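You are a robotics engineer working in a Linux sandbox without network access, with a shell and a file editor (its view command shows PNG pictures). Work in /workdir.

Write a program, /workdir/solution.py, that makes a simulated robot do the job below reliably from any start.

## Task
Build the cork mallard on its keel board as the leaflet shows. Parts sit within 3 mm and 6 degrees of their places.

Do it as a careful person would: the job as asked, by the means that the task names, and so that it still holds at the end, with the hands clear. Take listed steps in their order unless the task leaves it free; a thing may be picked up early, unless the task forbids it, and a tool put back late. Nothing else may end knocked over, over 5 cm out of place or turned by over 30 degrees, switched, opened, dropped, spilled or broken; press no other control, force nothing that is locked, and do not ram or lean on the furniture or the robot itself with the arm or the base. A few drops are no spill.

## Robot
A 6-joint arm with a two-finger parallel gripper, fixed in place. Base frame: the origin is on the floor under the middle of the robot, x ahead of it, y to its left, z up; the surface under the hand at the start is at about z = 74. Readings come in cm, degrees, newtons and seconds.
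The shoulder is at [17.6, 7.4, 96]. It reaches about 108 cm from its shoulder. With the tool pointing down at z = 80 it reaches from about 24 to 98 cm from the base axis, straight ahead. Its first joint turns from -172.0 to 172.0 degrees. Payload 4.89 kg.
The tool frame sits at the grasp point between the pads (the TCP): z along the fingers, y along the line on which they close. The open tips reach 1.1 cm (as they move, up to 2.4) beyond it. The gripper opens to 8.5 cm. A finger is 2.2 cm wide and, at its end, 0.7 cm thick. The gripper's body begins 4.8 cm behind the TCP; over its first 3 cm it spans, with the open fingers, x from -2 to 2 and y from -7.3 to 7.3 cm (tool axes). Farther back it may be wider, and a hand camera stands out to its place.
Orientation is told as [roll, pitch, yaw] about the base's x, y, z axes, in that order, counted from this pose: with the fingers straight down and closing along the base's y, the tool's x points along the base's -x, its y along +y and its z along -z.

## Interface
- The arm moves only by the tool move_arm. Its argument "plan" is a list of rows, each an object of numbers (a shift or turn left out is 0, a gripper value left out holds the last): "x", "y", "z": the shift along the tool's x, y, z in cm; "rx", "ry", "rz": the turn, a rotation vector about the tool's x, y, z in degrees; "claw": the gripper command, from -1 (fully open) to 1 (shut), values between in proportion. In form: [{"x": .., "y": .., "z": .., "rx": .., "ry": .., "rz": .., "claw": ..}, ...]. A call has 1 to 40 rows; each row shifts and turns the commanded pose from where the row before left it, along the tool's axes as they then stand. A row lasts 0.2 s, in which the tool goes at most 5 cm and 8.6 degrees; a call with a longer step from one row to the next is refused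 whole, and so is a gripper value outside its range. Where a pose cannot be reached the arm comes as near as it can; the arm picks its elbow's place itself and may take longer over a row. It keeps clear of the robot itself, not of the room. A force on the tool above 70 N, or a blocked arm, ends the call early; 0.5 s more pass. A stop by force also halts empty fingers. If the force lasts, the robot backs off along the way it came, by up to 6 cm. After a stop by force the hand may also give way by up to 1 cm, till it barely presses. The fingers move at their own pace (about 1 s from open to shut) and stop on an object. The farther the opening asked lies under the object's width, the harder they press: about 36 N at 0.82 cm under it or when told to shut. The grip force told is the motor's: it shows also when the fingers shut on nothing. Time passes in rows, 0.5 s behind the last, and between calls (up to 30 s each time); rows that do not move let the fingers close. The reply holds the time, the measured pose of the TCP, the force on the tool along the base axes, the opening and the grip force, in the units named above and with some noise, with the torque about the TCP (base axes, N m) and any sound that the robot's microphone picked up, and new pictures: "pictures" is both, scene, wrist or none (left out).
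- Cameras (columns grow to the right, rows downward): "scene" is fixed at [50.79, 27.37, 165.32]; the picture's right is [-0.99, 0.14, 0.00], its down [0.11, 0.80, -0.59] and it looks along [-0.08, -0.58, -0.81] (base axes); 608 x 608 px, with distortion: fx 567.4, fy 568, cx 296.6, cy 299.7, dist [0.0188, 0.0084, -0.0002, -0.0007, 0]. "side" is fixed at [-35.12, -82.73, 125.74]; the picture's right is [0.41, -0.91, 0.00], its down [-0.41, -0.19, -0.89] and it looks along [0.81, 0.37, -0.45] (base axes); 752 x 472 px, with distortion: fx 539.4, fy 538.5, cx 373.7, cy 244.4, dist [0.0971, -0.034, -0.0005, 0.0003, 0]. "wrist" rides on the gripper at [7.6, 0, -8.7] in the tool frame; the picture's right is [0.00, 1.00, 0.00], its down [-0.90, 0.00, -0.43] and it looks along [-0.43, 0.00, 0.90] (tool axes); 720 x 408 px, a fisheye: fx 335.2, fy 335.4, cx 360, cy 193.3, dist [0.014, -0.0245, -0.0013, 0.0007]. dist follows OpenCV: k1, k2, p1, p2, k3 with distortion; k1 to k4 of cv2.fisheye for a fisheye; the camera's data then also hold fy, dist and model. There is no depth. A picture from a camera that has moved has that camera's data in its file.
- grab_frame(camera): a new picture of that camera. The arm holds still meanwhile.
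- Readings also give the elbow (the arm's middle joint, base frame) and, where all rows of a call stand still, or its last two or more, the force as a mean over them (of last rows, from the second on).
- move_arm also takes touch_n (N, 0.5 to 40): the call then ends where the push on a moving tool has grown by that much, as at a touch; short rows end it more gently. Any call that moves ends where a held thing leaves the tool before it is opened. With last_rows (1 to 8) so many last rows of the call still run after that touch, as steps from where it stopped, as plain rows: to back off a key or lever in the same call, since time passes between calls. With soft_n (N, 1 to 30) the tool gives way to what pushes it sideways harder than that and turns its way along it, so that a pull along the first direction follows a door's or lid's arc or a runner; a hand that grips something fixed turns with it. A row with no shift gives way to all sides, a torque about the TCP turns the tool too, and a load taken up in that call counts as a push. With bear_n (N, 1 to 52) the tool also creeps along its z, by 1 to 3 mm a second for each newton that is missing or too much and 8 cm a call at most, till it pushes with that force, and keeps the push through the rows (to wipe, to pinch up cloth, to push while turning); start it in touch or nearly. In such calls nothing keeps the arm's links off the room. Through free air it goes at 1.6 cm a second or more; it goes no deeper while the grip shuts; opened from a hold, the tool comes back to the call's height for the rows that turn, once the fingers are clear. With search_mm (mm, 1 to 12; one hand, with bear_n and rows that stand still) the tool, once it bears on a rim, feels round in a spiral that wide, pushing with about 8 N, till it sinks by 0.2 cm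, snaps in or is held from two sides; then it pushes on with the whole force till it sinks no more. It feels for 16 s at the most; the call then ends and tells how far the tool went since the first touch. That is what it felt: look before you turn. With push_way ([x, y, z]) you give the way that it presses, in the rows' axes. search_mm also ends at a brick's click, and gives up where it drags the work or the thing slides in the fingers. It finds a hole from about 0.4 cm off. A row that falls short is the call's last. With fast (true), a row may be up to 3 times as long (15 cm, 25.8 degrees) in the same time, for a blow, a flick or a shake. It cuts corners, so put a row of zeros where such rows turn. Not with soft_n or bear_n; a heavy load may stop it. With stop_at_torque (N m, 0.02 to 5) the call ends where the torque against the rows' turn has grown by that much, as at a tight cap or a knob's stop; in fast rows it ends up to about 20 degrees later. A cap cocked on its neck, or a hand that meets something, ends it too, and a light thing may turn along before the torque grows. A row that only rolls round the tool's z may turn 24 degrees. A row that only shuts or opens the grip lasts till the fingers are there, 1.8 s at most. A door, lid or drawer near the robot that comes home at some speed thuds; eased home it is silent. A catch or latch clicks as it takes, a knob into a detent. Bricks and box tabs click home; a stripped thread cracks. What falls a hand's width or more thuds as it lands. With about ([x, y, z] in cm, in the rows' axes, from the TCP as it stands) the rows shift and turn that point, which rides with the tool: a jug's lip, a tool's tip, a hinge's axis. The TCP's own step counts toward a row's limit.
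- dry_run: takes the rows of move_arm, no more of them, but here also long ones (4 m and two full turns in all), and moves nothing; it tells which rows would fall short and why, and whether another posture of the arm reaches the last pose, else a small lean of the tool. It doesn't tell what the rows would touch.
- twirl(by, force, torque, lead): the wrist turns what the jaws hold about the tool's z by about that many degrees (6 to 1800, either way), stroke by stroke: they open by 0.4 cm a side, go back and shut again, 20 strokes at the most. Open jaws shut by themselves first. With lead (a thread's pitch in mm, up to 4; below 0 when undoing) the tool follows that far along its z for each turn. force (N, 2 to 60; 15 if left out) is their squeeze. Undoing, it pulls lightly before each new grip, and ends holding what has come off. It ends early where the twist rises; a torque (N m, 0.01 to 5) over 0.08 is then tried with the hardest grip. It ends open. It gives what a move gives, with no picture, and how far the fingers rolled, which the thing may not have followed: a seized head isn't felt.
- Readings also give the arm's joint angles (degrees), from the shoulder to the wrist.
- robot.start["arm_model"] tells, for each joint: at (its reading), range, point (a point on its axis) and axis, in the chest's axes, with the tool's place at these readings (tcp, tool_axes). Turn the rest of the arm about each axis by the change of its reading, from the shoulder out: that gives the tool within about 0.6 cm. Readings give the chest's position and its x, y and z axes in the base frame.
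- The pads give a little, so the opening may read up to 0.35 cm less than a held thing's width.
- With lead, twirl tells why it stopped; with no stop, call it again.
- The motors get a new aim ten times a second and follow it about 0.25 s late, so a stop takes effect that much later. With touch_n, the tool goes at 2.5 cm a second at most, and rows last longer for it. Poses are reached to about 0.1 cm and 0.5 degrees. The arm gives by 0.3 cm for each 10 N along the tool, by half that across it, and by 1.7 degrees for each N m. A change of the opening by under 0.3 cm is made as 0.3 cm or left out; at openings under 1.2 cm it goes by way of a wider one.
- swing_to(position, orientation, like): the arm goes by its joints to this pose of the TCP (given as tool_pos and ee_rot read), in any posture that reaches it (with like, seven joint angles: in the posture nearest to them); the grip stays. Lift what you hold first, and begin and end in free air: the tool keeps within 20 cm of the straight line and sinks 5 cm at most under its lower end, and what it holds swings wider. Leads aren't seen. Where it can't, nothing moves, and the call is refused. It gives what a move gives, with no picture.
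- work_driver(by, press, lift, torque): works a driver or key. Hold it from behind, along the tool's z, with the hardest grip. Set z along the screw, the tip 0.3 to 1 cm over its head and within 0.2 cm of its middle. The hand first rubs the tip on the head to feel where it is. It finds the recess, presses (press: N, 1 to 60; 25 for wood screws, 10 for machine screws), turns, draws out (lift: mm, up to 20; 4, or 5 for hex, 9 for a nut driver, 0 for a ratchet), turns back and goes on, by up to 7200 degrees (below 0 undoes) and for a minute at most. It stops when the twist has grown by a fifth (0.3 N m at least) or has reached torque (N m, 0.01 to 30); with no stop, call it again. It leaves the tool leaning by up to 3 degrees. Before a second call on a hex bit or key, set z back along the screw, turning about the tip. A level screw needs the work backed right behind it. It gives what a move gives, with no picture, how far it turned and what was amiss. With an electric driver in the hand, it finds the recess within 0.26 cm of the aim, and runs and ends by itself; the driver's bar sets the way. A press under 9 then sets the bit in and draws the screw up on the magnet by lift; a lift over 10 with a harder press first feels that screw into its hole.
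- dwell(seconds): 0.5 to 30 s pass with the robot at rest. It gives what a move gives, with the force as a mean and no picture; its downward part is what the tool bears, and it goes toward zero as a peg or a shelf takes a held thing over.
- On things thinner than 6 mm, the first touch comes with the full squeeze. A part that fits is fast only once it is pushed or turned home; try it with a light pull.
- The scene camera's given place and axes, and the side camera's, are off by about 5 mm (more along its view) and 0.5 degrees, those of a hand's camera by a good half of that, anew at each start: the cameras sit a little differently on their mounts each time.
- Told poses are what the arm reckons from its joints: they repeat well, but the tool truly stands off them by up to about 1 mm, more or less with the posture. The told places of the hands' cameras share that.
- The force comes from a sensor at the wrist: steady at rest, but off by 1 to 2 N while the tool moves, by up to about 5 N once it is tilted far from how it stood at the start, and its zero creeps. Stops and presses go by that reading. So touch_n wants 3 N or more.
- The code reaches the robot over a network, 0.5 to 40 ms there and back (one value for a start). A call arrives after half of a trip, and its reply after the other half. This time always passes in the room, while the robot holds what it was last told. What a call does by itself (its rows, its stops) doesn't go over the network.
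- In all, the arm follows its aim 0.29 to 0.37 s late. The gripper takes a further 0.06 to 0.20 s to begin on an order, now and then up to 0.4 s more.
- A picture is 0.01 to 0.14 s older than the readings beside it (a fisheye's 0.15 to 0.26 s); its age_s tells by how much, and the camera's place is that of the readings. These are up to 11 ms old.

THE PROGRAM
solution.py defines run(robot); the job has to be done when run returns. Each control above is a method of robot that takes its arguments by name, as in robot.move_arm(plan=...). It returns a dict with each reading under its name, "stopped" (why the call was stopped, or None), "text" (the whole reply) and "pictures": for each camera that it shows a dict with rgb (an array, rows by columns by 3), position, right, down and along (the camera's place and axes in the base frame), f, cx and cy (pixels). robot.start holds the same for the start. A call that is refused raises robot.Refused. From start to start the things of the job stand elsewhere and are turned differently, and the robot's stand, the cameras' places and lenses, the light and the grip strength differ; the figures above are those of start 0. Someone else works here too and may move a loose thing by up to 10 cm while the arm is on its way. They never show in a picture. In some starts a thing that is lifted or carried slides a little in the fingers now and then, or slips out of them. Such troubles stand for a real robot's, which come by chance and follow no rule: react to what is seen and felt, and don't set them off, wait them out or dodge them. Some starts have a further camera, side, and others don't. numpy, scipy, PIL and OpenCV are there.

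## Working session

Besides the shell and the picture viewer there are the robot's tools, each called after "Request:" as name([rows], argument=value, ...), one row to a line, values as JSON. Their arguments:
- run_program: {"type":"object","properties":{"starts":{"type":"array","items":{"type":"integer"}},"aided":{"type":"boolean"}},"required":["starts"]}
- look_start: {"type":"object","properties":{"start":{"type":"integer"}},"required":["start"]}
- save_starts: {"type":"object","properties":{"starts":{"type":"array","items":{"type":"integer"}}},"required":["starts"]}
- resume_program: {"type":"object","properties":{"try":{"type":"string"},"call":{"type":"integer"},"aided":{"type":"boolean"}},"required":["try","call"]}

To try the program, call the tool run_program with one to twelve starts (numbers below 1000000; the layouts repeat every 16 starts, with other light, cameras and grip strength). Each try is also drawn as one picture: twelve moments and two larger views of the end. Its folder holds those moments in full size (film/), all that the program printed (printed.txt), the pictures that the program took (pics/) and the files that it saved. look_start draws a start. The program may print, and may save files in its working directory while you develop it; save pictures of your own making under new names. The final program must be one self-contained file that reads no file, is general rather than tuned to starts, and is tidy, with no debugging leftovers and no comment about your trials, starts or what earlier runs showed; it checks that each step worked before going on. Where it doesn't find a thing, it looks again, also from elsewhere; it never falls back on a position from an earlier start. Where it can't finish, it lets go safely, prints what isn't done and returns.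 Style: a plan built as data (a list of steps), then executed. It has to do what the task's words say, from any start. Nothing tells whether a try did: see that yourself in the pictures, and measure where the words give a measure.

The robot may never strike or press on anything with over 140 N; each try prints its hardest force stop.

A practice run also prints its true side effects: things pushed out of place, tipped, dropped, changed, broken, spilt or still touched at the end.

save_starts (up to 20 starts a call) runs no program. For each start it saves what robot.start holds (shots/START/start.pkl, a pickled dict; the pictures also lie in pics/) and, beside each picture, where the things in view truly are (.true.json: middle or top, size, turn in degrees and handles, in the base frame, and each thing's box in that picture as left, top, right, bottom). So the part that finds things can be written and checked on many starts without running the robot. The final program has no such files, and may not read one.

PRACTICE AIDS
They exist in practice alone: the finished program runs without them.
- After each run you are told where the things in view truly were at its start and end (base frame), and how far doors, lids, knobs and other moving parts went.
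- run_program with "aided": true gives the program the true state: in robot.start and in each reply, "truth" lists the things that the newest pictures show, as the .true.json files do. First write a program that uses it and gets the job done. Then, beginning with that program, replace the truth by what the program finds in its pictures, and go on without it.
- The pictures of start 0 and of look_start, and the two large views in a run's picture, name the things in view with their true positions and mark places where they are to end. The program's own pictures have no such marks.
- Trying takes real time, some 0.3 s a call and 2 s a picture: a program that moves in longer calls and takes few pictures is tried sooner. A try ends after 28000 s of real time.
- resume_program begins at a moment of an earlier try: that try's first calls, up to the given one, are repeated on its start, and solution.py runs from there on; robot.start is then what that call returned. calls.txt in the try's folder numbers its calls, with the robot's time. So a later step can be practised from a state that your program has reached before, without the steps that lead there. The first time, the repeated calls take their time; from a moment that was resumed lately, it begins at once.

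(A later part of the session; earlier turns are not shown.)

```bash
cd /workdir && cat src/b_parts.py src/f_bench.py
```

```text
# ---------------------------------------------------------------- the kit

# Each part has x toward the duck's breast, z up and its underside at z = 0; the keel board has its top there.
POST_X, DOWEL_X, PEG_XS = 8.0, -8.0, (2.4, -2.6)
POST_TOP, DOWEL_TOP, PEG_TOP = 8.55, 6.06, 1.75
KEEL_HEIGHT = 4.2


def pin(outline, x, height):
    slim = outline * (1 - 0.13 / np.abs(outline).max())
    return stack((outline + (x, 0), 0), (outline + (x, 0), height - 0.17), (slim + (x, 0), height))


def keel_shape():
    board = stack((egg(0.2, 12.27, 5.3), 0), (egg(0.2, 11.87, 5.0), -0.6))
    return Shape(Solid(board, LIGHT, LIGHT, keep=lambda at: at[:, 2] > -0.01),
                 Solid(pin(oblong(0.69, 0.69), POST_X, POST_TOP), ANY),
                 Solid(pin(circle(0.5), DOWEL_X, DOWEL_TOP), ANY),
                 *[Solid(pin(circle(0.4), x, PEG_TOP), SHADE) for x in PEG_XS])


def cradle_shape():
    return Shape(Solid(block((-11.8, -5.8, -KEEL_HEIGHT), (11.8, 5.8, 0.7 - KEEL_HEIGHT))),
                 Solid(block((-10.5, -4, -KEEL_HEIGHT), (10.5, 4, -0.6))))


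def on_card(xs, heights, behind=0.0):
    """Points of the leaflet, which leans back on its stand."""
    return np.array([(x, 0.573 * (z - 0.55) + behind, z) for x in xs for z in heights])


def leaflet_shape():
    return Shape(Solid(np.concatenate([on_card((-21, 21), (0.55, 26.64), behind) for behind in (0, 0.1)]), (0.6, 0, 0)))


def stand_shape():
    return Shape(*[Solid(np.concatenate([on_card((x, x + 10.5), (0.55, 26.64)), lattice((x, x + 10.5), (0, 19.5), [0])]))
                   for x in (-21, -10.5, 0, 10.5)])


def underside(mouth):
    return Rim(at_height(mouth[::-1], 0), ANY, ANY, -EZ)


def ring_shape(top, bottom, height, tone, notched=False):
    cavity = oblong(5.7, 2.8, 0.1, 1.4)
    pieces = [Solid(stack((top, height), (bottom, 0)), ANY, tone,
                    keep=lambda at: (at[:, 2] < 0.01) | (at[:, 0] > -9.5) | (not notched)),
              Rim(at_height(oblong(0.757, 0.757, POST_X), height)),
              Rim(at_height(circle(0.55, DOWEL_X), 0.76 if notched else height)),
              Rim(at_height(cavity, height), WARM),
              *[underside(mouth) for mouth in (oblong(0.757, 0.757, POST_X), circle(0.55, DOWEL_X), cavity)]]
    if notched:
        pieces.append(Rim(at_height([(-10, -1.87), (-6.2, -1.87), (-6.2, 1.87), (-10, 1.87)], height), closed=False))
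    return Shape(*pieces, hollow=Solid(stack((cavity, -1), (cavity, 3))))


def back_shape():
    shelf = egg(-0.28, 10.21, 4.18)
    ridge = [(x, side * half, z) for side in (-1, 1) for x, half, z in
             ((2.4, 1.1, 2.0), (1.5, 1.1, 3.5), (-4.5, 1.1, 3.5), (-4.5, 1.1, 2.0), (-8.8, 0.3, 3.3), (-8.0, 0.45, 2.0))]
    return Shape(Solid(stack((egg(0.2, 11.41, 4.91), 0), (shelf, 0.94)), ANY, keep=lambda at: at[:, 2] < 0.01),
                 Rim(at_height(oblong(0.75, 0.75, POST_X), 0.94)), underside(oblong(0.75, 0.75, POST_X)),
                 Rim(at_height(shelf[np.r_[10:-12:-1]], 0.94), closed=False),
                 Solid(stack((shelf[11:-11], 0.94), (egg(-1.6, 7.0, 2.6)[5:-5], 1.9))), Solid(ridge))


def tail_shape():
    half = np.array([(1.61, 1.8), (-5.18, 1.8), (-6.48, 1.55), (-7.4, 1.0), (-7.79, 0.4)])
    outline = np.concatenate([half, half[::-1] * (1, -1)])
    return Shape(Solid(stack((outline, 0), (outline, 1.0)), LIGHT, LIGHT), Rim(at_height(circle(0.545), 1.0)),
                 Solid(block((-5.7, -0.36, 1.0), (-3.8, 0.36, 3.0))))


def disc_shape(radius, height, hole, tone):
    return Shape(Solid(stack((circle(radius), 0), (circle(radius), height)), tone, LIGHT), Rim(at_height(hole, height)))


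def head_shape():
    along = np.concatenate([np.sin(np.linspace(-1.5, 0, 10)), np.linspace(0.13, 0.89, 7)])
    skull = stack(*[(circle((1 - abs(x) ** 2.2) ** (1 / 2.2), count=28), x) for x in along])
    socket = np.column_stack([np.full(4, 3.42), oblong(0.64, 0.42) + (0, 3.445)])
    return Shape(Solid(skull[:, [2, 0, 1]] * (2.9, 2.03, 2.15) + (0.84, 0, 3.81), ANY),
                 Solid(stack((circle(1.85), 0), (circle(1.7), 3.0)), ANY, keep=lambda at: at[:, 2] < 2.5),
                 Rim(socket, (0, 1.5, 0), (0, 1.5, 0), EX),
                 *[Solid(ball((1.925, side * 1.72, 4.49), 0.27), (0.3, -1.2, 0)) for side in (-1, 1)])


def bill_shape():
    sections = ((0, 1.0, 1.82), (2.0, 1.06, 1.09), (3.37, 0.99, 0.65), (3.93, 0.51, 0.47))
    body = [(x, side * (half - cut), z) for x, half, top in sections for side in (-1, 1)
            for z, cut in ((0.12, 0.08), (0.2, 0), (top - 0.08, 0), (top, 0.08))]
    tenon = [(x, side * (0.6 - cut), 0.876 + level * (0.38 - cut)) for x, cut in ((0, 0), (-1.38, 0), (-1.5, 0.12))
             for side in (-1, 1) for level in (-1, 1)]
    return Shape(Solid(body, (1, 0, -0.4)), Solid(tenon, (1, 0, -0.4), LIGHT, keep=lambda at: at[:, 0] < -0.01))


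class Grip(NamedTuple):
    """A line on which the fingers can close: the tool's axes at its middle, the part's width along it, and how
    far the fingertips go past it."""
    frame: np.ndarray
    width: float
    depth: float


def grips(spots, width, depth, headings=(180, 0)):
    return [Grip(hand_at(*spot, heading), width, depth) for spot in spots for heading in headings]


def face_grips(spots, width, depth):
    """Grips that close on the top and the underside."""
    return [Grip(pose(spot, (side * 90, 0, 0)), width, depth) for spot in spots for side in (-1, 1)]


@dataclass(eq=False)
class Kind:
    name: str
    shape: Shape
    colours: dict = None  # points of the part by the colour that shows there, its main colour first
    grips: list = ()  # those by which it is fitted
    spare_grips: list = ()  # those by which it is only moved or set upright
    turns: tuple = (0,)  # turns about z that leave it the same
    doubts: tuple = (0, 180)  # turns about z that only its edges tell apart
    topples: tuple = ()  # its directions that can point down after a fall
    rights_from: float = 0.0  # let go at this tilt, it still falls flat
    reversible: bool = False  # its top and its underside are alike

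    @cached_property
    def marks(self):
        return np.concatenate(list(self.colours.values()))

    @cached_property
    def credits(self):
        return np.array([likeness(colour) for colour, points in self.colours.items() for _ in points])

    @cached_property
    def looks(self):
        """For each label of a picture, how well it goes with this kind; the large ones are painted in many colours."""
        own = [likeness(colour) for colour in self.colours or ["wood"] if colour != "table"]
        return np.maximum(np.max(own, 0), (0.5 if self.shape.radius > 10 else 0.1) * (1 - likeness("table")))

    def nudged(self, places, nudges):
        """The places shifted, and turned about the part's middle, by six numbers each."""
        middles = apply_each(places, self.shape.middle[None])[..., 0, :]
        return pose(middles + nudges[..., :3], nudges[..., 3:]) @ pose(-middles) @ places

    @cached_property
    def rests(self):
        """The poses in which it can lie, upright first: its lowest point at z = 0, its middle over the origin."""
        turns = pose(turn=[turn_between(down, -EZ) for down in [-EZ, *self.topples]])
        heights = apply_each(turns, self.shape.skin)[..., 2].min(1)
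        return pose(-np.column_stack([(turns[:, :2, :3] @ self.shape.middle), heights])) @ turns


def ring(name, colour, shape, wall, width, grip_x):
    top = np.concatenate([egg(0.1, shape.high[0] - 2.3, wall + 0.1, 24), oblong(6.5, 1.8)])
    return Kind(name, shape, {colour: at_height(top, 1.75), "table": lattice((-3, 0, 3), (-0.8, 0.8), [0.9])},
                [grip for x, heading in ((grip_x, 180), (-grip_x, 0))
                 for grip in grips([(x, wall, 1.0), (x, -wall, 1.0)], width, 0.7, [heading])],
                grips([(x, side * (wall + 0.025 * x - 0.1), 1.0) for x in (-3, 3) for side in (-1, 1)], width, 0.7)
                + face_grips([(x, side * (wall - 0.1 * abs(x)), 0.88) for x in (0, 6, -6) for side in (-1, 1)]
                             + [(10.4, 0, 0.88)], 1.75, 0.7),
                topples=[EZ], rights_from=75)


KEEL = Kind("keel board", keel_shape(), {"pale": stack((egg(0.2, 11.3, 4.6, 24), 0), (egg(0.2, 5.5, 2, 8), 0))})
CRADLE = Kind("cradle", cradle_shape())
LEAFLET = Kind("leaflet", leaflet_shape(),
               {"white": on_card((-20.5, -19, -15, -9, -3, 3, 9, 15, 19, 20.5), (1.1, 2.5, 6, 11, 18, 25)),
                "table": np.concatenate([lattice(np.linspace(-24, 24, 13), (-1.5, -3), [0.55]),
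                                         on_card((-25, -22.5, 22.5, 25), (0.55, 2, 4, 6))])}, doubts=(0,))
STAND = Kind("leaflet's stand", stand_shape())
WEIGHT = Kind("ballast weight", disc_shape(1.7, 1.38, circle(0.45), ANY),
              {"grey": stack((circle(1.3, count=10), 1.2), (circle(1.2, count=6), 0.4))},
              grips([(0, 0, 0.75)], 3.4, 0.5, [0]), face_grips([(0.6, 0, 0.69)], 1.38, 0.6),
              turns=tuple(range(0, 360, 30)), doubts=(0,),
              topples=[EY], rights_from=45, reversible=True)
TAN_RING = ring("tan cork ring", "tan", ring_shape(egg(0.2, 12.99, 5.6), egg(0, 12.2, 5.25), 1.8, WARM), 4.2, 2.8, 0)
DARK_RING = ring("dark cork ring", "brown", ring_shape(egg(0.18, 12.77, 5.51), egg(0.2, 12.95, 5.6), 1.75, ANY),
                 4.2, 2.8, 0.5)
NOTCHED_RING = ring("notched cork ring", "tan",
                    ring_shape(egg(0.05, 11.51, 4.9), egg(0.17, 12.92, 5.48), 1.75, WARM, True), 4.05, 2.6, 0.5)
TAIL = Kind("tail board", tail_shape(),
            {"white": np.concatenate([lattice((1.2, -1, -3, -5.5), (-1.35, 1.35), (0.3, 0.8)),
                                      lattice((-1.6, -7.1), (-0.4, 0.4), [0.6])])},
            grips([(-4.9, 0, 0.6)], 3.6, 0.4),
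            grips([(x, 0, 0.6) for x in (0.3, -2.5)], 3.6, 0.4)
            + face_grips([(-1.8, -0.8, 0.5), (-1.8, 0.8, 0.5), (0.6, 0, 0.5)], 1.0, 0.6) + grips([(-4.7, 0, 2.1)], 0.72, 0.6),
            topples=[EY, -EY, (0, 0.81, 0.58), (0, -0.81, 0.58), (0.35, 0, 0.94)], rights_from=55)
BACK = Kind("cork back", back_shape(),
            {"brown": stack((egg(0, 10.4, 4.1, 24)[5:-5], 0.6), (egg(-1, 5, 1.8, 8), 1.5)),
             "tan": lattice((6.3, 7.2, 8.2), (-1.6, 1.6), [0.94])},
            grips([(0.3, 0, 2.9)], 2.45, 0.6, [180]) + grips([(-0.5, 0, 2.9)], 2.45, 0.6, [0]),
            grips([(-2.5, 0, 2.9)], 2.45, 0.6)
            + face_grips([(x, y, 1.75) for x in (0, -3) for y in (-0.4, 0.4)], 3.5, 0.5)
            + face_grips([(8.3, -1.9, 0.47), (8.3, 1.9, 0.47)], 0.94, 0.7),
            topples=[(0, 0.62, 0.78), (0, -0.62, 0.78), EZ], rights_from=55)
COLLAR = Kind("neck collar", disc_shape(1.96, 0.92, oblong(0.755, 0.755), LIGHT),
              {"white": stack((circle(1.55, count=12), 0.7), (circle(1.5, count=6), 0.25))},
              grips([(0, 0, 0.55)], 3.92, 0.35, [0]),
              grips([(0, 0, 0.55)], 3.92, 0.35, (22, 45, 68)) + face_grips([(0.9, 0, 0.46)], 0.92, 0.7),
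              turns=(0, 90, 180, 270), doubts=(0, 30, 60), topples=[EY, EX + EY], rights_from=45, reversible=True)
HEAD = Kind("mallard head", head_shape(),
            {"green": stack((circle(1.45, count=8), 0.35), (circle(1.4, count=4), 1.6), (egg(0.7, 2.3, 1.6, 8), 3.8),
                            (circle(0.9, 0.8, 4), 5.3))},
            grips([(1.0, 0, 3.8)], 3.95, 1.2),
            grips([(0.68, 0, 3.8)], 5.48, 1.0, (90, 270)) + face_grips([(0.75, 0, 2.98)], 5.95, 0.8),
            topples=[(0, 1, -0.05), (0, -1, -0.05), (1, 0, -0.56), EX, -EX], rights_from=8)
BILL = Kind("bill", bill_shape(),
            {"yellow": np.concatenate([lattice([0.35], (-0.65, 0.65), (0.45, 1.4)), lattice([1.7], (-0.7, 0.7), (0.4, 0.9)),
                                       lattice([3.1], (-0.65, 0.65), [0.4]), [(3.6, 0, 0.3), (1, 0, 0.8), (2.4, 0, 0.5)]]),
             "pale": lattice([-1.1], (-0.25, 0.25), [0.88])},
            grips([(1.6, 0, 0.75)], 2.1, 0.45), grips([(1.2, 0, 0.55)], 5.43, 0.5, (90, 270)),
            topples=[EY, -EY, (0.33, 0, 0.94)], rights_from=45)


@dataclass(eq=False)
class Thing:
    """Something of that kind at a place; 'quality' tells how well the pictures bear it out."""
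    kind: Kind
    place: np.ndarray
    quality: float = 0.0

    @property
    def lost(self):
        return self.quality == 0

    @property
    def middle(self):
        return apply(self.place, self.kind.shape.middle)

    @property
    def tilt(self):
        return angle_between(self.place[:3, 2], EZ)

    @property
    def heights(self):
        return apply(self.place, self.kind.shape.corners)[:, 2]


def best_first(things, least=0.0):
    return sorted((thing for thing in things if thing.quality >= least), key=lambda thing: -thing.quality)


# ---------------------------------------------------------------- what is on the table, and the room it leaves

TABLE_Z = 74.0
TRAVEL_HEIGHT = 7.5  # clears the tallest loose part
FAR = 3.0  # gaps wider than this count as this


class Load(NamedTuple):
    """A part in the fingers."""
    part: Thing
    hold: np.ndarray  # its pose in the tool frame
    width: float
    depth: float  # how far the fingertips reach past the line on which it may swing
    bias: np.ndarray = np.eye(4)  # how far off a picture puts it


class Bench:
    """What is known to be on the table."""

    def __init__(self, kinds):
        self.top = TABLE_Z
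        self.cells = None
        self.wanted = list(kinds)
        self.leaflet, self.built, self.loose = [], [], []

    @property
    def standing(self):
        return self.leaflet + self.built

    def seats(self, step):
        """The poses in which the step's part is in its place."""
        base = [thing for thing in self.built if thing.kind is step.onto][-1]
        return base.place @ pose(step.seat) @ spins(step.kind.turns)

    def next_part(self, kind):
        """The loose part of that kind to see to next: one that is lost comes first. None if one isn't listed."""
        listed = [thing for thing in self.loose if thing.kind is kind]
        if len(listed) < self.wanted.count(kind):
            return None
        return max(listed, key=lambda thing: (thing.lost, thing.quality))

    def stands_flat(self, thing):
        return thing.tilt < 4 and abs(thing.heights.min() - self.top) < 0.4

    def set_flat(self, thing):
        """The thing's place, were it standing exactly upright on the table."""
        return flat(*thing.place[:2, 3], self.top - thing.kind.shape.low[2], yaw_of(thing.place))

    def ground_below(self, point):
        """Where something that falls from the point comes down."""
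        points = skins_of(self.built)
        return np.array([*point[:2], points[np.linalg.norm(points[:, :2] - point[:2], axis=1) < 2, 2].max(initial=self.top)])

    def hidden(self, points, eye):
        """The share of the points that the duck or the leaflet hides from the eye."""
        return np.any([thing.kind.shape.covers(apply(inverse(thing.place), eye), apply(inverse(thing.place), points))
                       for thing in self.standing], 0).mean()

    def take_in(self, finds):
        """Note the best finds of loose parts; a part that wasn't seen stays listed where it was."""
        taken = []
        for thing in best_first(finds) + best_first(self.loose):
            alike = sum(other.kind is thing.kind for other in taken)
            if alike < self.wanted.count(thing.kind) and (thing.lost or not any(overlap(thing, other) for other in taken)):
                taken.append(thing)
        self.loose = taken

    def add_to_duck(self, part):
        self.loose = [thing for thing in self.loose if thing is not part]
        self.wanted.remove(part.kind)
        self.built.append(part)


def skins_of(things):
    return np.concatenate([np.zeros((0, 3))] + [apply(thing.place, thing.kind.shape.skin) for thing in things])


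def mismatch(kind, first, last):
    """How far any corner of a part moves from one place to the other."""
    return np.linalg.norm(apply(first, kind.shape.corners) - apply(last, kind.shape.corners), axis=1).max()


def overlap(first, second):
    """Whether two finds take up the same room."""
    def share_within(one, other):
        points = apply(inverse(other.place) @ one.place, one.kind.shape.skin[::10])
        inside = np.any([solid.holds(points, 0.3) for solid in other.kind.shape.solids], 0)
        return np.mean(inside & ~other.kind.shape.hollow.holds(points) if other.kind.shape.hollow else inside)

    return norm(first.middle - second.middle) < 20 and max(share_within(first, second), share_within(second, first)) > 0.35


def hand_boxes(opening):
    return np.concatenate([hand_blocks(opening), HAND_REAR])


def gap_to_boxes(boxes, points):
    points = points[((points > boxes[:, 0].min(0) - FAR) & (points < boxes[:, 1].max(0) + FAR)).all(1)]
    outside = np.maximum(np.maximum(boxes[:, :1] - points, points - boxes[:, 1:]), 0)
    return np.sqrt(np.sum(outside ** 2, -1).min(initial=FAR ** 2))


@cache
def hand_corners(opening):
    return np.concatenate([block(*box) for box in hand_boxes(opening)])


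def lowest_of_hand(tools, opening):
    """The height of the hand's lowest corner, for one tool pose or many."""
    return apply_each(tools, hand_corners(opening))[..., 2].min(-1)


class Room:
    """Measures how much room the arm and its load have, among all things but the given ones."""

    def __init__(self, arm, bench, but):
        self.arm, self.top = arm, bench.top
        self.points = skins_of([thing for thing in bench.standing + bench.loose if thing not in but])
        self.tree = KDTree(self.points)

    def gap(self, tool, opening, load=None):
        """The least distance to other things; for the wrist and forearm, to the table too."""
        middles, radii = self.arm.balls(tool)
        gaps = [(np.minimum(self.tree.query(middles, distance_upper_bound=12)[0], middles[:, 2] - self.top) - radii).min(),
                gap_to_boxes(hand_boxes(opening), apply(inverse(tool), self.points))]
        if load:
            shape = load.part.kind.shape
            gaps.append(gap_to_boxes(np.array([(shape.low, shape.high)]), apply(inverse(tool @ load.hold), self.points)))
        return min(gaps)

    def height(self, tool, opening, load=None):
        """How far the hand and its load are above the table."""
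        lowest = lowest_of_hand(tool, opening)
        if load:
            lowest = min(lowest, apply(tool @ load.hold, load.part.kind.shape.corners)[:, 2].min())
        return lowest - self.top

    def route(self, start, target, opening, load, step):
        """Stops on a clear way to the target: up, across over the loose parts, and down."""
        arm = self.arm

        def along(stops):
            return [tool for first, last in zip(stops, stops[1:]) for tool in arm.between(first, last, step)]

        def least_gap(poses, enough):
            return min([enough] + [self.gap(tool, opening, load) if arm.spare(tool) > 0.3 else -1 for tool in poses])

        if norm(start[:3, 3] - target[:3, 3]) < 12 and least_gap(along([start, target])[:-1], 1.2) >= 1.2:
            return [target]
        best, best_merit = None, -np.inf
        for lift, draw in sorted(itertools.product(range(0, 30, 2), (0, 10, 20)), key=sum):
            first, last = (arm.within_reach(shifted(end, EZ * max(TRAVEL_HEIGHT + lift - self.height(end, opening, load), 0)))
                           for end in (start, target))
            stops = [first, arm.inward(first, draw), arm.inward(last, draw), last] if draw else [first, last]
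            crossing = along(stops)[:-1]
            merit = least_gap(crossing, 1.6) + 3 * least_gap(along([start, first])[:-1] + along([last, target])[:-1], 0.3)
            merit += min([0] + [self.height(tool, opening, load) - 4 for tool in crossing])
            if merit > best_merit + 0.05:
                best, best_merit = stops + [target], merit
            if merit > 2.45:
                break
        return best
```

```bash
cd /workdir && cat src/e_arm.py src/f_hunt.py src/d_find.py
```

```text
# ---------------------------------------------------------------- the arm

def tool_pose(reading):
    result = pose(reading["tool_pos"])
    result[:3, :3] = Rotation.from_euler("xyz", reading["ee_rot"], degrees=True).as_matrix() @ DOWN[:3, :3]
    return result


class Arm:
    """Knows the arm's build, keeps track of its commanded pose ('aim') and turns poses into rows."""

    def __init__(self, robot):
        self.robot = robot
        model = robot.start["arm_model"]
        chest = np.asarray(robot.start["chest position"], float)
        points, axes = np.asarray(model["point"]) + chest, np.asarray(model["axis"])
        self.base = points[0]
        self.upper_arm, self.forearm = (norm(np.cross(points[b] - points[a], axes[1])) for a, b in ((1, 3), (3, 4)))
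        self.offset = (points[6] - points[0]) @ axes[1]
        self.link = abs((points[6] - points[5]) @ axes[5])
        self.hand = (model["tcp"] + chest - points[5]) @ axes[6]
        self.roll_limit = model["range"][6][1] - 4
        self.claw = 1 - 2 * min(robot.start["gripper_width"] / FULL_OPENING, 1)
        self.read(robot.start)
        self.aim = self.tool

    def read(self, reading):
        self.reading = reading
        self.tool = tool_pose(reading)
        self.opening = reading["gripper_width"]
        self.force = np.asarray(reading.get("mean force", reading["contact_force"]), float)

    def posture(self, tool):
        """For a tool pose: the wrist (from the base), the first joint's angle, the elbow's axis and the wrist's link."""
        wrist = tool[:3, 3] - self.hand * tool[:3, 2] - self.base
        swing = np.arctan2(wrist[1], wrist[0]) - np.arcsin(min(self.offset / np.hypot(*wrist[:2]), 1))
        axis = np.array([-np.sin(swing), np.cos(swing), 0])
        return wrist, np.degrees(swing), axis, unit(np.cross(axis, tool[:3, 2]))

    def spare(self, tool):
        """How much reach is left."""
        wrist, _, axis, link = self.posture(tool)
        return self.upper_arm + self.forearm - norm(np.cross(wrist + self.link * link, axis))

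    def roll(self, tool):
        """The last joint's angle."""
        link = self.posture(tool)[3]
        return np.degrees(np.arctan2(-link @ tool[:3, 1], link @ tool[:3, 0]))

    def reaches(self, tool):
        return self.spare(tool) > 0.6 and abs(self.roll(tool)) < self.roll_limit

    def inward(self, tool, distance):
        return shifted(tool, distance * unit((self.base - tool[:3, 3]) * (1, 1, 0)))

    def within_reach(self, tool):
        """The pose, drawn toward the base as far as needed."""
        for _ in range(40):
            if self.spare(tool) > 0.6:
                break
            tool = self.inward(tool, 1)
        return tool

    def balls(self, tool):
        """The middles and radii of balls that hold the wrist and the forearm."""
        wrist, _, axis, link = self.posture(tool)
        bend = wrist + self.link * link
        end = bend - (bend @ axis) * axis
        cosine = min((end @ end + self.forearm ** 2 - self.upper_arm ** 2) / (2 * norm(end) * self.forearm), 1)
        to_elbow = np.cross(unit(end), axis) * np.sqrt(1 - cosine ** 2) - unit(end) * cosine
        middles = [wrist, bend, (bend + end) / 2] + [end + length * to_elbow for length in (0, 8, 16, 24, 32)]
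        return self.base + middles, np.array([7.3] * 4 + [6.2] * 4)

    def heading(self, tool):
        """The tool's heading, counted so that the last joint stays in its range between any two, and its lean."""
        lean = turn_between(-EZ, tool[:3, 2])
        rough = self.posture(tool)[1] - self.roll(tool)
        return rough + wrap(yaw_of(pose(turn=-lean) @ tool @ DOWN) - rough), lean

    def turning(self, tool):
        """How far the hand has to turn to get to that pose."""
        return abs(self.heading(tool)[0] - self.heading(self.aim)[0])

    def between(self, first, last, step):
        """Poses on the straight way from the first (left out) to the last, a row apart."""
        start, end = (np.hstack([tool[:3, 3], *self.heading(tool)]) for tool in (first, last))
        change = end - start
        count = int(np.ceil(max(norm(change[:3]) / step, (abs(change[3]) + norm(change[4:])) / 8.2, 1e-3)))
        rows = np.linspace(start, end, count + 1)[1:]
        return list(pose(rows[:, :3], rows[:, 4:]) @ spins(rows[:, 3]) @ DOWN)

    def follow(self, poses, **options):
        """Go through the poses, a row each; False if the arm was stopped on the way."""
        for first in range(0, len(poses), 40):
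            path = [self.aim] + poses[first:first + 40]
            steps = [inverse(before) @ after for before, after in zip(path, path[1:])]
            rows = [dict(zip(("x", "y", "z", "rx", "ry", "rz", "claw"),
                             np.round([*step[:3, 3], *turn_of(step), self.claw], 5).tolist())) for step in steps]
            self.read(self.robot.move_arm(plan=rows, **options))
            self.aim = path[-1]
            if self.reading["stopped"]:
                self.aim = self.tool
                if "row's line" in self.reading["stopped"]:
                    way = unit(path[-1][:3, 3] - path[0][:3, 3])
                    nearest = min(path, key=lambda tool: norm(tool[:3, 3] - self.tool[:3, 3]))
                    self.aim = shifted(nearest, way * ((self.tool[:3, 3] - nearest[:3, 3]) @ way))
                return False
        return True

    def move(self, *targets, step=4.5, **options):
        """Go straight to each target in turn, halting at each; False if the arm was stopped on the way."""
        poses = []
        for first, last in zip((self.aim,) + targets, targets):
            poses += self.between(first, last, step) + [last]
        return self.follow(poses, **options)

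    def trim(self):
        """In free air, take the commanded pose to lie within the arm's usual error of the measured one."""
        shift, turn = self.tool[:3, 3] - self.aim[:3, 3], turn_of(self.tool @ inverse(self.aim))
        aim = pose(turn=turn - np.clip(turn, -0.45, 0.45)) @ self.aim
        aim[:3, 3] = self.aim[:3, 3] + shift - np.clip(shift, -0.12, 0.12)
        self.aim = aim

    def rest(self, **options):
        self.follow([self.aim] * 2, **options)

    def set_opening(self, opening):
        claw = float(np.clip(1 - 2 * opening / FULL_OPENING, -1, 1))
        if claw != self.claw:
            self.claw = claw
            self.rest()

    def view(self):
        """A new picture of the hand camera."""
        self.rest(pictures="wrist")
        return View(self.reading["pictures"]["wrist"], self.tool, self.opening)


# ---------------------------------------------------------------- finding a part that has fallen

class Hunt:
    """Seeks a part that may lie any way, in what the views show beyond the things that are known."""

    def __init__(self, kind, views, mount, bench):
        self.kind, self.views, self.mount, self.bench = kind, views, mount, bench
        self.known = bench.standing + [thing for thing in bench.loose if not thing.lost]
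        self.cameras = [inverse(view.camera(mount)) for view in views]
        self.gains = [self.gain_picture(view, camera) for view, camera in zip(views, self.cameras)]
        self.chance = np.random.default_rng(0)

    def gain_picture(self, view, camera):
        """For each pixel, how much better the part explains its colour than what should show there."""
        def region(points):
            return view.region(apply(camera, points))

        own, blue = self.kind.looks[view.labels], likeness("table")[view.labels]
        expected = np.where(region(at_height(MAP[self.bench.cells], self.bench.top)), blue, np.maximum(own, blue))
        for thing in self.known:
            within = np.any([region(apply(thing.place, solid.skin)) for solid in thing.kind.shape.solids], 0)
            within = cv2.dilate(within.astype(np.uint8), np.ones((5, 5))) > 0
            looks = np.minimum(thing.kind.looks[view.labels], own + 0.15)
            expected = np.where(within, np.maximum(expected, looks), expected)
        hand = np.any([region(apply(view.tool, solid.skin)) for solid in view.hand], 0)
        return np.where(hand | (view.labels == UNSEEN), 0, own - expected)

    def evidence(self, places):
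        """For each place, the gain over the part's faces that show there, and how much of them shows."""
        points, normals = self.kind.shape.facets
        gain, area = np.zeros((2, len(places)))
        for view, camera, gains in zip(self.views, self.cameras, self.gains):
            frames = camera @ places
            seen = apply_each(frames, points)
            facing = np.maximum(-np.sum(unit(seen) * (normals @ np.swapaxes(frames[:, :3, :3], 1, 2)), -1), 0)
            gain += np.sum(facing * gains[view.index(seen)], 1)
            area += facing.sum(1)
        return gain, area

    def above_table(self, places, settled=False):
        """The places, raised out of the table; those that are 'settled' are also lowered onto it."""
        sunk = self.bench.top - apply_each(places, self.kind.shape.corners)[..., 2].min(1)
        return pose(np.outer(np.where(settled, sunk, np.maximum(sunk, 0)), EZ)) @ places

    def scatter(self, cells, count=8000):
        """Random places of the part that meet a spot where something unexplained shows in the views."""
        kind, chance = self.kind, self.chance
        spots = np.concatenate([at_height(MAP[cells], self.bench.top + z) for z in np.arange(0.7, 18, 1.2)])
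        shares = np.mean([gains[view.index(apply(camera, spots))]
                          for view, camera, gains in zip(self.views, self.cameras, self.gains)], 0)
        weights = np.maximum(shares - 0.2, 1e-4) ** 3
        spots = spots[chance.choice(len(spots), count, p=weights / weights.sum())]
        resting = chance.random(count) < 0.4
        turns = np.where(resting[:, None, None], spins(chance.uniform(0, 360, count)) @ chance.choice(kind.rests, count),
                         pose(turn=Rotation.from_quat(chance.normal(size=(count, 4))).as_rotvec(degrees=True)))
        anchors = apply_each(turns, chance.choice(kind.shape.facets[0], count)[:, None])[:, 0]
        return self.above_table(pose(spots - anchors) @ turns, resting & (spots[:, 2] < self.bench.top + 4))

    def climb(self, places):
        """Nudge each of the best places toward more gain, and weed out the worse ones as it goes."""
        scale = np.repeat((0.35 + 0.08 * self.kind.shape.radius, 10), 3)
        for count, share in ((300, 1), (200, 1), (140, 0.8), (100, 0.6), (70, 0.5), (50, 0.4), (40, 0.3), (30, 0.2)):
            places = places[np.argsort(-self.evidence(places)[0])[:count]]
            for _ in range(2):
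                nudges = self.chance.normal(size=(6, count, 6)) * share * scale
                copies = np.concatenate([places, self.above_table(self.kind.nudged(places, nudges).reshape(-1, 4, 4))])
                places = copies.reshape(7, count, 4, 4)[self.evidence(copies)[0].reshape(7, -1).argmax(0), np.arange(count)]
        return places[np.argsort(-self.evidence(places)[0])]

    def refine(self, place):
        """The part as its edges put it. Where they leave it in doubt, it is rather right side up."""
        shape = self.kind.shape
        fit = fit_shape(shape, place, self.views, self.mount, (1, 1, 1, 8, 8, 8), pose(apply(place, shape.middle)),
                        self.known, (12, 8, 5, 3, 2, 2))
        gain, area = self.evidence(fit.place[None])
        shows = float(np.clip(gain[0] / area[0] / 0.4, 0, 1))
        return Thing(self.kind, fit.place, fit.score * shows ** 0.5 * (1 if fit.place[2, 2] > -0.3 else 0.96))

    def search(self, cells, guess=None):
        """The likeliest finds within those cells of the map, best first."""
        kind, starts = self.kind, []
        flips = kind.nudged(np.eye(4), 180 * np.eye(4, 6, 3)[::-1])
        places = np.concatenate([[guess.place] if guess else np.zeros((0, 4, 4)), self.climb(self.scatter(cells))])
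        for place in (places[:, None] @ flips).reshape(-1, 4, 4):
            if (len(starts) < 24 and not (kind.reversible and place[2, 2] < 0)
                    and all(mismatch(kind, place, start) > 0.25 * kind.shape.radius for start in starts)):
                starts.append(place)
        return best_first([self.refine(start) for start in starts])


# ---------------------------------------------------------------- finding things

CELL = 0.75
MAP = np.stack(np.meshgrid(*[np.arange(-125, 125, CELL)] * 2, indexing="ij"), -1)


def distances_from(cells):
    return cv2.distanceTransform((~cells).astype(np.uint8), cv2.DIST_L2, 5) * CELL


def map_index(points):
    return tuple(np.moveaxis(np.clip(np.round((points[..., :2] - MAP[0, 0]) / CELL).astype(int), 0, len(MAP) - 1), -1, 0))


def cells_of(points):
    cells = np.zeros(MAP.shape[:2], bool)
    cells[map_index(points)] = True
    return cells


def cells_near(point, radius):
    return np.linalg.norm(MAP - point[:2], axis=-1) < radius


def higher_than(thing, others):
    return [other for other in others if other.heights.max() > thing.heights.max()]


class Sight:
    """The colours of a view, less what the hand and the screening things hide."""

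    def __init__(self, view, mount, screens):
        self.view = view
        self.eye = view.camera(mount)[:3, 3]
        self.to_camera = inverse(view.camera(mount))
        self.ceiling = np.zeros(view.labels.shape, np.float32)
        bodies = [apply(thing.place, solid.skin) for thing in screens for solid in thing.kind.shape.solids]
        bodies += [apply(view.tool, solid.skin) for solid in view.hand]
        for body in sorted(bodies, key=lambda points: points[:, 2].max()):
            self.ceiling[view.region(apply(self.to_camera, body))] = body[:, 2].max()

    def labels_at(self, points):
        index = self.view.index(apply(self.to_camera, points))
        return np.where(points[..., 2] > self.ceiling[index], self.view.labels[index], UNSEEN)


class Finder:
    """Seeks things in a set of views: by their colours first, then by their edges."""

    def __init__(self, views, mount, screens=()):
        self.views, self.mount, self.screens = views, mount, screens
        self.sights = [Sight(view, mount, screens) for view in views]
        self.chance = np.random.default_rng(0)

    def colour_map(self, colour, cells, z):
        """For the given cells of the map, in what share of the views that colour shows there at height z."""
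        labels = np.array([sight.labels_at(at_height(MAP[cells], z)) for sight in self.sights])
        shares = np.zeros(cells.shape, np.float32)
        shares[cells] = likeness(colour)[labels].sum(0) / np.maximum((labels != UNSEEN).sum(0), 1)
        return shares

    def table_cells(self, z):
        """The cells of the map that lie on the table top."""
        blue = (self.colour_map("table", np.ones(MAP.shape[:2], bool), z) > 0.6).astype(np.uint8)
        count, patches, sizes, _ = cv2.connectedComponentsWithStats(cv2.morphologyEx(blue, cv2.MORPH_OPEN, np.ones((3, 3))))
        cells = np.zeros_like(blue)
        if count > 1:
            largest = patches == 1 + sizes[1:, cv2.CC_STAT_AREA].argmax()
            cv2.fillConvexPoly(cells, cv2.convexHull(cv2.findNonZero(largest.astype(np.uint8))), 1)
        return cells > 0

    def colour_fit(self, kind, places):
        """For each place, how well the part shows in its colours there with other colours round it."""
        shape, count = kind.shape, len(kind.marks)
        marks, corners = apply_each(places, kind.marks), apply_each(places, shape.corners)
        right, seen, spilt, beside = np.zeros((4, len(places)))
        for sight in self.sights:
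            labels = sight.labels_at(marks)
            right += kind.credits[np.arange(count), labels].sum(1)
            seen += (labels != UNSEEN).sum(1)
            line = unit(marks.mean(1) - sight.eye)
            sideways = unit(np.cross(line, EX))
            ways = circle(1, count=14) @ np.stack([sideways, np.cross(line, sideways)], 1)
            outmost = np.take_along_axis(corners, (ways @ np.swapaxes(corners, 1, 2)).argmax(2)[..., None], 1)
            labels = sight.labels_at(outmost + (0.35 + 0.04 * shape.radius) * ways)
            spilt += kind.credits[0, labels].sum(1)
            beside += (labels != UNSEEN).sum(1)
        return right / np.maximum(seen + 2, 0.75 * count) * (1 - 0.7 * (spilt + 0.5) / (beside + 1))

    def seeds(self, kind, cells, level):
        """Spots at that level where the part's main colour gathers."""
        size = int(min((kind.shape.high - kind.shape.low)[:2]) / CELL) | 1
        shares = cv2.blur(self.colour_map(next(iter(kind.colours)), cells, level + kind.marks[:, 2].mean()
                                          - kind.shape.low[2]), (size, size))
        stride = 1 + size // 9
        shares, spots = (shares * cells)[::stride, ::stride].ravel(), MAP[::stride, ::stride].reshape(-1, 2)
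        best = np.argsort(-shares)[:900]
        return at_height(spots[best[shares[best] > 0.25]], level)

    def climb(self, kind, places):
        """Nudge the places, keeping the best each time, till the colours fit."""
        scale = np.array([1, 1, 0, 0, 0, 0]) * (0.35 + 0.05 * kind.shape.radius) + (0, 0, 0, 0, 0, 7)
        for share in (1.0, 1.0, 0.8, 0.6, 0.4, 0.25):
            copies = np.repeat(places, 10, 0)
            places = np.concatenate([places, kind.nudged(copies, self.chance.normal(size=(len(copies), 6)) * scale * share)])
            places = places[np.argsort(-self.colour_fit(kind, places))[:8]]
        return places[0]

    def refine(self, kind, place, spread, **options):
        """The thing as its edges put it, moving from 'place' about its middle."""
        rough = Thing(kind, place)
        fit = fit_shape(kind.shape, place, self.views, self.mount, spread, pose(rough.middle),
                        higher_than(rough, self.screens), **options)
        return Thing(kind, fit.place, fit.score * float(self.colour_fit(kind, fit.place[None])[0]) ** 0.5)

    def search(self, kind, level, cells, most=3):
        """The likeliest finds of a kind standing upright at that level within those cells of the map, best first."""
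        seeds = self.seeds(kind, cells, level)
        if not len(seeds):
            return []
        places = pose(seeds) @ (spins(range(0, 360, 15)) @ kind.rests[0])[:, None]
        if len(seeds) > 250:
            best = np.argsort(-np.max([self.colour_fit(kind, row) for row in places[::3]], 0))[:250]
            seeds, places = seeds[best], places[:, best]
        scores = np.array([self.colour_fit(kind, row) for row in places])
        floor = max(0.2, 0.55 * scores.max())
        finds = []
        while len(finds) < most and scores.max() > floor:
            near = np.linalg.norm(seeds - seeds[scores.max(0).argmax()], axis=1) < 1.5 + 0.4 * kind.shape.radius
            start = self.climb(kind, places[:, near].reshape(-1, 4, 4)[np.argsort(-scores[:, near].ravel())[:16]])
            trials = kind.nudged(start, np.outer(kind.doubts, (0, 0, 0, 0, 0, 1)))
            finds.append(best_first([self.refine(kind, trial, (1, 1, 0, 0, 0, 8)) for trial in trials])[0])
            scores[:, near] = 0
        return best_first(finds)
```

```bash
cd /workdir && cat dev.py drop.py rep2.py m.py load.py g1.py ed.py; ls runs | tail -20
```

```text
# ======== development logging
import time as _time, pickle as _pickle
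np.set_printoptions(suppress=True, linewidth=220, precision=2)
_T0 = _time.process_time()
def _P(T): return f'{np.round(T[:3,3],2)} {np.round(turn_of(T),1)}'
def _overlay(name, view, mount, things, screens=()):
    im = np.ascontiguousarray(np.clip(view.rgb, 0, 255).astype(np.uint8)[:, :, ::-1])
    S = 1.5
    im = cv2.resize(im, None, fx=S, fy=S, interpolation=cv2.INTER_CUBIC)
    for t in things:
        m = match_edges(view, mount, t.kind.shape, t.place, 3, screens)
        if m is None: continue
        for q, o, w in zip(m.pixels - m.offset[:, None] * m.outward, m.offset, m.weight):
            col = (0, 0, 255) if w < .1 else (0, 255, 0) if abs(o) < .7 else (255, 0, 255)
            cv2.circle(im, tuple(np.round(((q + .5) * S - .5) * 16).astype(int)), 16, col, -1, cv2.LINE_AA, 4)
    _overlay.n += 1
    cv2.putText(im, f'{_overlay.n} {name}', (150, 30), 0, .9, (0, 255, 255), 2)
    cv2.imwrite(f'o{_overlay.n:03d}.jpg', im, [cv2.IMWRITE_JPEG_QUALITY, 85])
    return _overlay.n
_overlay.n = 0
_state = {}
_follow = Arm.follow
def follow(self, poses, **options):
    ok = _follow(self, poses, **options)
    o = self.reading
    want = poses[-1]
    if 'pictures' not in options or not ok:
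        _state['calls'] = _state.get('calls', 0)
        print(f"      m{len(poses):3d} t{o['clock']:.0f} {o['tool_pos']} {o['ee_rot']} d{self.tool[:3,3]-want[:3,3]} {np.round(turn_of(self.tool@inverse(want)),1)} F{self.force} w{o['gripper_width']}",
              options or '', (o['stopped'] or '')[:60], [l for l in o['text'].split('\n') if l.startswith('heard')] or '')
    if abs(self.roll(self.tool) - o['joint angles'][6]) > 3: print('      !! roll', self.roll(self.tool), o['joint angles'])
    return ok
Arm.follow = follow
_view = Arm.view
def view(self):
    v = _view(self); _state['view'] = v
    v.raw = {k: self.reading[k] for k in ('tool_pos', 'ee_rot', 'gripper_width', 'pictures')}
    v.truth = self.reading.get('truth')
    return v
Arm.view = view
_search = Finder.search
def _desc(r): return [f'q{a.quality:.2f} {a.middle} yaw{yaw_of(a.place):.0f} tilt{a.tilt:.0f}' for a in r]
def search(self, kind, *a, **k):
    t = _time.process_time(); _state['quiet'] = True
    r = _search(self, kind, *a, **k); _state['quiet'] = False
    n = ''
    if r and len(self.views) == 1 and self.views[0].tool is not None:
        n = [_overlay(kind.name + ' search', v, self.mount, r[:1]) for v in self.views]
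    print(f'    {"search" if len(self.views) == 1 else "  stock"} {kind.name} views={len(self.views)} {_time.process_time()-t:.1f}s', _desc(r), n)
    return r
Finder.search = search
_hunt = Hunt.search
def hunt(self, cells, guess=None):
    t = _time.process_time()
    r = _hunt(self, cells, guess)
    n = [_overlay(self.kind.name + ' hunt', v, self.mount, r[:1], self.known) for v in self.views]
    _state['free'] = _state.get('free', 0) + 1
    b = self.bench
    _pickle.dump(dict(kind=self.kind.name, views=[v.raw for v in self.views], truth=[v.truth for v in self.views], mount=self.mount, top=b.top, cells=np.packbits(cells), table=np.packbits(b.cells),
                      guess=guess and guess.place, standing=[(t.kind.name, t.place) for t in b.standing], loose=[(t.kind.name, t.place, t.quality) for t in b.loose]), open(f"free{_state['free']:02d}.pkl", 'wb'))
    u = []
    for a in r:
        if all(mismatch(self.kind, a.place, o.place) > 1 for o in u): u.append(a)
    print(f"    HUNT{_state['free']} {self.kind.name} {_time.process_time()-t:.1f}s low{r[0].heights.min()-b.top:.1f}", _desc(u[:2]), f'o{n[0]}')
    return r
Hunt.search = hunt
_refine = Finder.refine
def refine(self, kind, place, spread, **options):
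    r = _refine(self, kind, place, spread, **options)
    if not _state.get('quiet'):
        n = _overlay(kind.name + ' refine', self.views[0], self.mount, [r], higher_than(r, self.screens))
        step = _state.get('step'); b = _state['builder']
        ref = b.nearest_seat(r, step) if step and step.kind is kind else place
        print(f'    refine {kind.name} q{r.quality:.2f} colour{self.colour_fit(kind, r.place[None])[0]:.2f} mid{(r.middle-apply(ref,kind.shape.middle))@ref[:3,:3]} {_P(inverse(ref) @ r.place)} o{n}')
    return r
Finder.refine = refine
_fit_shape = fit_shape
def fit_shape(*a, **k):
    f = _fit_shape(*a, **k); _state.setdefault('scores', []).append(f.score)
    if k.get('mount_spread'): print('    keel', _P(f.place), round(f.score, 2), f.mount)
    return f
def _held_log(name):
    inner = getattr(Builder, name)
    def outer(self, *a):
        before = self.load.hold; _state['scores'] = []
        try: inner(self, *a)
        finally:
            if self.load and _state['scores']:
                held = Thing(self.load.part.kind, self.held @ self.load.bias)
                n = _overlay(held.kind.name + ' held', _state['view'], self.mount, [held], higher_than(held, self.bench.built))
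                seat = self.nearest_seat(held, _state['step']); sc = _state['scores']
                piv = pose((0, 0, tip_reach(self.load.width) - self.load.depth))
                print(f"    {name[:5]} s{sc[0]:.2f}/{max(sc):.2f} change {_P(inverse(piv) @ self.load.hold @ inverse(before) @ piv)}",
                      'seat ' + _P(inverse(seat) @ self.held) if norm(held.middle - seat[:3, 3]) < 14 and name[0] == 'm' else 'bias ' + _P(self.load.bias), f'o{n}')
    setattr(Builder, name, outer)
_held_log('measure_load'); _held_log('gauge_load')
_fit = Builder.fit
def fit(self, step):
    _state['step'] = step
    print(f'== {step.kind.name} cpu {_time.process_time()-_T0:.0f}')
    return _fit(self, step)
Builder.fit = fit
def _traced(cls, name):
    inner = getattr(cls, name)
    def outer(self, *a, **k):
        t = _time.process_time(); r = inner(self, *a, **k)
        t = _time.process_time() - t
        if name.endswith('grasp') and not _state.get('landing') or name == 'landing':
            print(f'    {name} {t:.1f}s', r and f'cost{r.cost:.2f} lean{angle_between(r.tool[:3,2],-EZ):.0f} {r.tool[:3,3]}', r and name != 'landing' and 'grip ' + _P(inverse(r.load.hold) @ DOWN) or '')
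        return r
    setattr(cls, name, outer)
for _n in ('fitting_grasp', 'fetching_grasp'): _traced(Chooser, _n)
_landing = Chooser.landing
def landing(self, load):
    _state['landing'] = True
    try: return _landing(self, load)
    finally: _state['landing'] = False
Chooser.landing = landing; _traced(Chooser, 'landing')
_init = Builder.__init__
def init(self, *a):
    _init(self, *a); _state['builder'] = self
Builder.__init__ = init
_run = run
def run(robot):
    _run(robot)
    b = _state['builder']
    if len(b.bench.built) > 1:
        K = b.bench.built[1].place
        print('KEEL', *np.round([*K[:3, 3], yaw_of(K)], 2), 'clock', b.arm.reading['clock'], 'cpu', round(_time.process_time() - _T0))


# ======== practice only: let parts go on the way, to rehearse the recoveries
import inspect as _inspect
_travel = Worker.travel
_dropped = {}
def travel(self, target):
    if self.load and _inspect.stack()[1].function == 'insert':
        key = len(self.bench.built)
        rng = _state.setdefault('rng', np.random.default_rng(int(abs(self.robot.start['tool_pos'][0] * 100) + self.robot.start['pictures']['scene']['rgb'].sum() % 1000)))
        if _dropped.get(key, 0) < DROPS.get(self.load.part.kind.name, 0):
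            _dropped[key] = _dropped.get(key, 0) + 1
            arm = self.arm
            stops = [arm.aim] + self.room().route(arm.aim, target, arm.opening, self.load, 3.0)
            poses = [t for a, b in zip(stops, stops[1:]) for t in arm.between(a, b, 3.0) + [b]]
            cut = int(rng.integers(int(len(poses) * EARLIEST), len(poses)))
            rows = (poses + [poses[-1]] * 3)[:cut + 2]
            if len(rows) > 40:
                arm.follow(rows[:-40]); rows = rows[-40:]; self.watch_load()
            path = [arm.aim] + rows
            steps = [inverse(a) @ b for a, b in zip(path, path[1:])]
            wide = float(np.clip(1 - 2 * (self.load.width + 1.0) / FULL_OPENING, -1, 1))
            plan = [dict(zip(("x", "y", "z", "rx", "ry", "rz", "claw"), np.round([*s[:3, 3], *turn_of(s), wide if i >= len(steps) - 2 else 1], 5).tolist())) for i, s in enumerate(steps)]
            arm.read(self.robot.move_arm(plan=plan)); arm.aim = arm.tool; arm.claw = wide
            held = Thing(self.load.part.kind, path[-3] @ self.load.hold)
            print(f'DROP {held.kind.name} row {cut}/{len(poses)} at {held.middle} keel-frame {apply(inverse(self.bench.built[1].place), held.middle)}')
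            arm.rest(); arm.set_opening(0)
            self.watch_load()
    return _travel(self, target)
Worker.travel = travel
DROPS = {k.kind.name: 1 for k in PLAN}
EARLIEST = 0.5
Builder.TRIES = 10
"""Compact story of a run: drops, hunts, grasps, troubles."""
import sys,glob,re
pat=sys.argv[1]
for d in sorted(glob.glob(f'/workdir/runs/{pat}' if 'start' in pat else f'/workdir/runs/{pat}_start*'),key=lambda d:int(d.split('start')[1])):
    print('#####',d.split('/')[-1]); last=[]
    for l in open(d+'/printed.txt').read().split('\n'):
        if l.startswith('DROP'): l='DROP '+l[5:].split(' at ')[0]+' '+l.split('keel-frame')[1]
        elif l.startswith('    HUNT'): l=re.sub(r' +',' ',l.replace("'","")); l='  '+re.sub(r' (ballast|cork|tan|dark|notched|tail|neck|mallard|bill)[a-z ]* [\d.]+s','',l); l=re.sub(r'(, q[\d.]+) \[[^\]]*\]',r'\1',l)
        elif l.startswith('    fetching') or l.startswith('    landing'): l='  '+re.sub(r' +',' ',l.split('[')[0])
        elif l.startswith((' ','==','KEEL')) or not l or l.endswith('slipped from the fingers') and last and last[-1].startswith('DROP') or 'laid ready' in l: continue
        elif l.endswith(': in its place'): l='OK '+l[:-14]
        last.append(l); print(l[:150])
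import sys,cv2
from mont import mont
d=sys.argv[1];ns=sys.argv[3:]
mont([cv2.imread(f'runs/{d}/o{int(n):03d}.jpg') for n in ns],2,'v/m.png',float(sys.argv[2]))
import glob,pickle,time,os,sys
os.environ.setdefault('OMP_NUM_THREADS','1');os.environ.setdefault('OPENBLAS_NUM_THREADS','1')
exec(compile(''.join(open(f).read() for f in sorted(glob.glob('/workdir/src/[a-z]_*.py'))),'/workdir/v/all.py','exec'))
open('/workdir/v/all.py','w').write(''.join(open(f).read() for f in sorted(glob.glob('/workdir/src/[a-z]_*.py'))))
from mont import mont
np.set_printoptions(suppress=True,linewidth=220,precision=2)
KINDS={k.name:k for k in (KEEL,WEIGHT,TAN_RING,DARK_RING,NOTCHED_RING,TAIL,BACK,COLLAR,HEAD,BILL,LEAFLET)}
OFF={'tail board':(3.15,0),'mallard head':(-.7,0),'bill':(-1.3,0),'keel board':(-.15,0),'leaflet':(0,-9.6),'tan cork ring':(-.1,0),'dark cork ring':(-.1,0),'notched cork ring':(-.1,0),'cork back':(-.1,0)}
def true_things(lists):
    T={}
    for l in lists:
        for t in l: T[(t['name'],round(t['centre'][0]/2),round(t['centre'][1]/2))]=t
    out=[]
    for t in T.values():
        th=Thing(KINDS[t['name']],flat(*t['centre'][:2],78.2 if t['name']=='keel board' else 74,t['yaw'])@flat(*OFF.get(t['name'],(0,0)),0))
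        if not any(o.kind is th.kind and norm(o.middle-th.middle)<1 for o in out): out.append(th)
    return out
def err(th,T):
    c=[t for t in T if t.kind is th.kind]
    if not c: return (99,0)
    t=min(c,key=lambda t:norm(t.middle-th.middle))
    per=360/len(th.kind.turns) if th.kind is not WEIGHT else 1e-3
    return round(norm(t.middle-th.middle),2),round((yaw_of(th.place)-yaw_of(t.place)+per/2)%per-per/2,1)
def wview(r): return View(r['pictures']['wrist'],tool_pose(r),r['gripper_width'])
def overlay(view,mount,things,S=2,screens=()):
    im=cv2.resize(np.clip(view.rgb,0,255).astype(np.uint8)[:,:,::-1],None,fx=S,fy=S,interpolation=cv2.INTER_CUBIC)
    for t in things:
        m=match_edges(view,mount,t.kind.shape,t.place,3,screens)
        if m is None: continue
        for q,o,w in zip(m.pixels-m.offset[:,None]*m.outward,m.offset,m.weight):
            col=(0,0,255) if w<.1 else (0,255,0) if abs(o)<.7 else (255,0,255)
            cv2.circle(im,tuple(np.round(((q+.5)*S-.5)*16).astype(int)),int(9*S),col,-1,cv2.LINE_AA,4)
    return im
SHOW=np.array([(160,90,40),(255,0,255),(255,255,255),(170,230,255),(60,160,230),(20,50,110),(0,100,160),(0,0,0),(255,0,0),(0,200,0),(0,255,255),(90,90,90)],np.uint8)
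def crop(view,mount,thing,things,r=45,S=3,sight=None):
    c=view.pixels(apply(inverse(view.camera(mount)),thing.middle)).astype(int)
    im=overlay(view,mount,things,S);lab=SHOW[view.labels]
    if sight is not None: lab=np.where(sight.ceiling[...,None]>0,lab//2,lab)
    lab=cv2.resize(lab,None,fx=S,fy=S,interpolation=cv2.INTER_NEAREST)
    return [cv2.getRectSubPix(i,(2*r*S,2*r*S),(float(c[0]*S),float(c[1]*S))) for i in (im,lab)]
ALLK={k.name:k for k in (*KINDS.values(),CRADLE,STAND)}
def load_free(path):
    d=pickle.load(open(path,'rb'))
    V=[wview(r) for r in d['views']]
    b=Bench([]); b.top=d['top']
    un=lambda a:np.unpackbits(a)[:MAP.shape[0]*MAP.shape[1]].reshape(MAP.shape[:2])>0
    st=[Thing(ALLK[n],p) for n,p in d['standing']]
    b.leaflet=[t for t in st if t.kind is STAND]; b.built=[t for t in st if t.kind is not STAND]
    b.loose=[Thing(ALLK[n],p,q) for n,p,q in d['loose']]
    b.cells=un(d['table']) if 'table' in d else Finder(V,d['mount']).table_cells(b.top)
    return KINDS[d['kind']],V,d['mount'],b,un(d['cells'])
from load import *
class R: pass
def rig(start):
    r=R(); r.start=pickle.load(open(f'shots/{start}/start.pkl','rb')); return Arm(r)
def show(arm,b,part):
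    step=next(s for s in PLAN if s.kind is part.kind)
    c=Chooser(arm,b,step,[part],[]); t=time.time()
    g=None
    if g: print('fits',round(g.cost,2)); return None
    g=c.fetching_grasp(part)
    if not g: print(f'NO GRASP {time.time()-t:.1f}s'); return None
    l=c.landing(g.load)
    print(f'grasp {time.time()-t:.1f}s cost{g.cost:.1f} lean{angle_between(g.tool[:3,2],-EZ):.0f} w{g.load.width} at{inverse(g.load.hold)[:3,3]}','landing',l and f'cost{l.cost:.1f} lean{angle_between(l.tool[:3,2],-EZ):.0f} heldtilt{Thing(part.kind,l.tool@g.load.hold).tilt:.0f} resttilt{Thing(part.kind,l.place).tilt:.0f} {l.place[:3,3]}')
    return l and l.place
if __name__=='__main__':
  for f,st in (('011_start6/free01',6),('011_start1/free04',1)):
    kind,V,mount,b,cells=load_free('runs/'+f+'.pkl')
    part=Hunt(kind,V,mount,b).search(cells)[0]; b.loose=[t for t in b.loose if t.kind is not kind]+[part]
    show(rig(st),b,part)
  arm=rig(1); b.loose=[]; Chooser.can_fit=lambda s,l:True
  for kind in dict.fromkeys(s.kind for s in PLAN):
    for down,rest in zip(kind.topples,kind.rests[1:]):
      for yaw in (120,):
        part=Thing(kind,flat(68,-20,b.top,yaw)@rest,1); b.loose=[part]
        print(kind.name,np.round(down,2),end=': '); show(arm,b,part)
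def sub(path, old, new, count=1):
    path='/workdir/src/'+path
    s=open(path).read()
    assert old in s,(path,old)
    open(path,'w').write(s.replace(old,new,count))
def between(path, first, last, new):
    path='/workdir/src/'+path
    s=open(path).read()
    a=s.index(first); b=s.index(last,a) if last else len(s)
    open(path,'w').write(s[:a]+new+s[b:])
009_start24
009_start25
009_start26
009_start27
009_start28
009_start29
009_start30
009_start31
010_start0
010_start2
011_start1
011_start2
011_start3
011_start5
011_start6
011_start9
012_start10
012_start4
012_start7
012_start8
```

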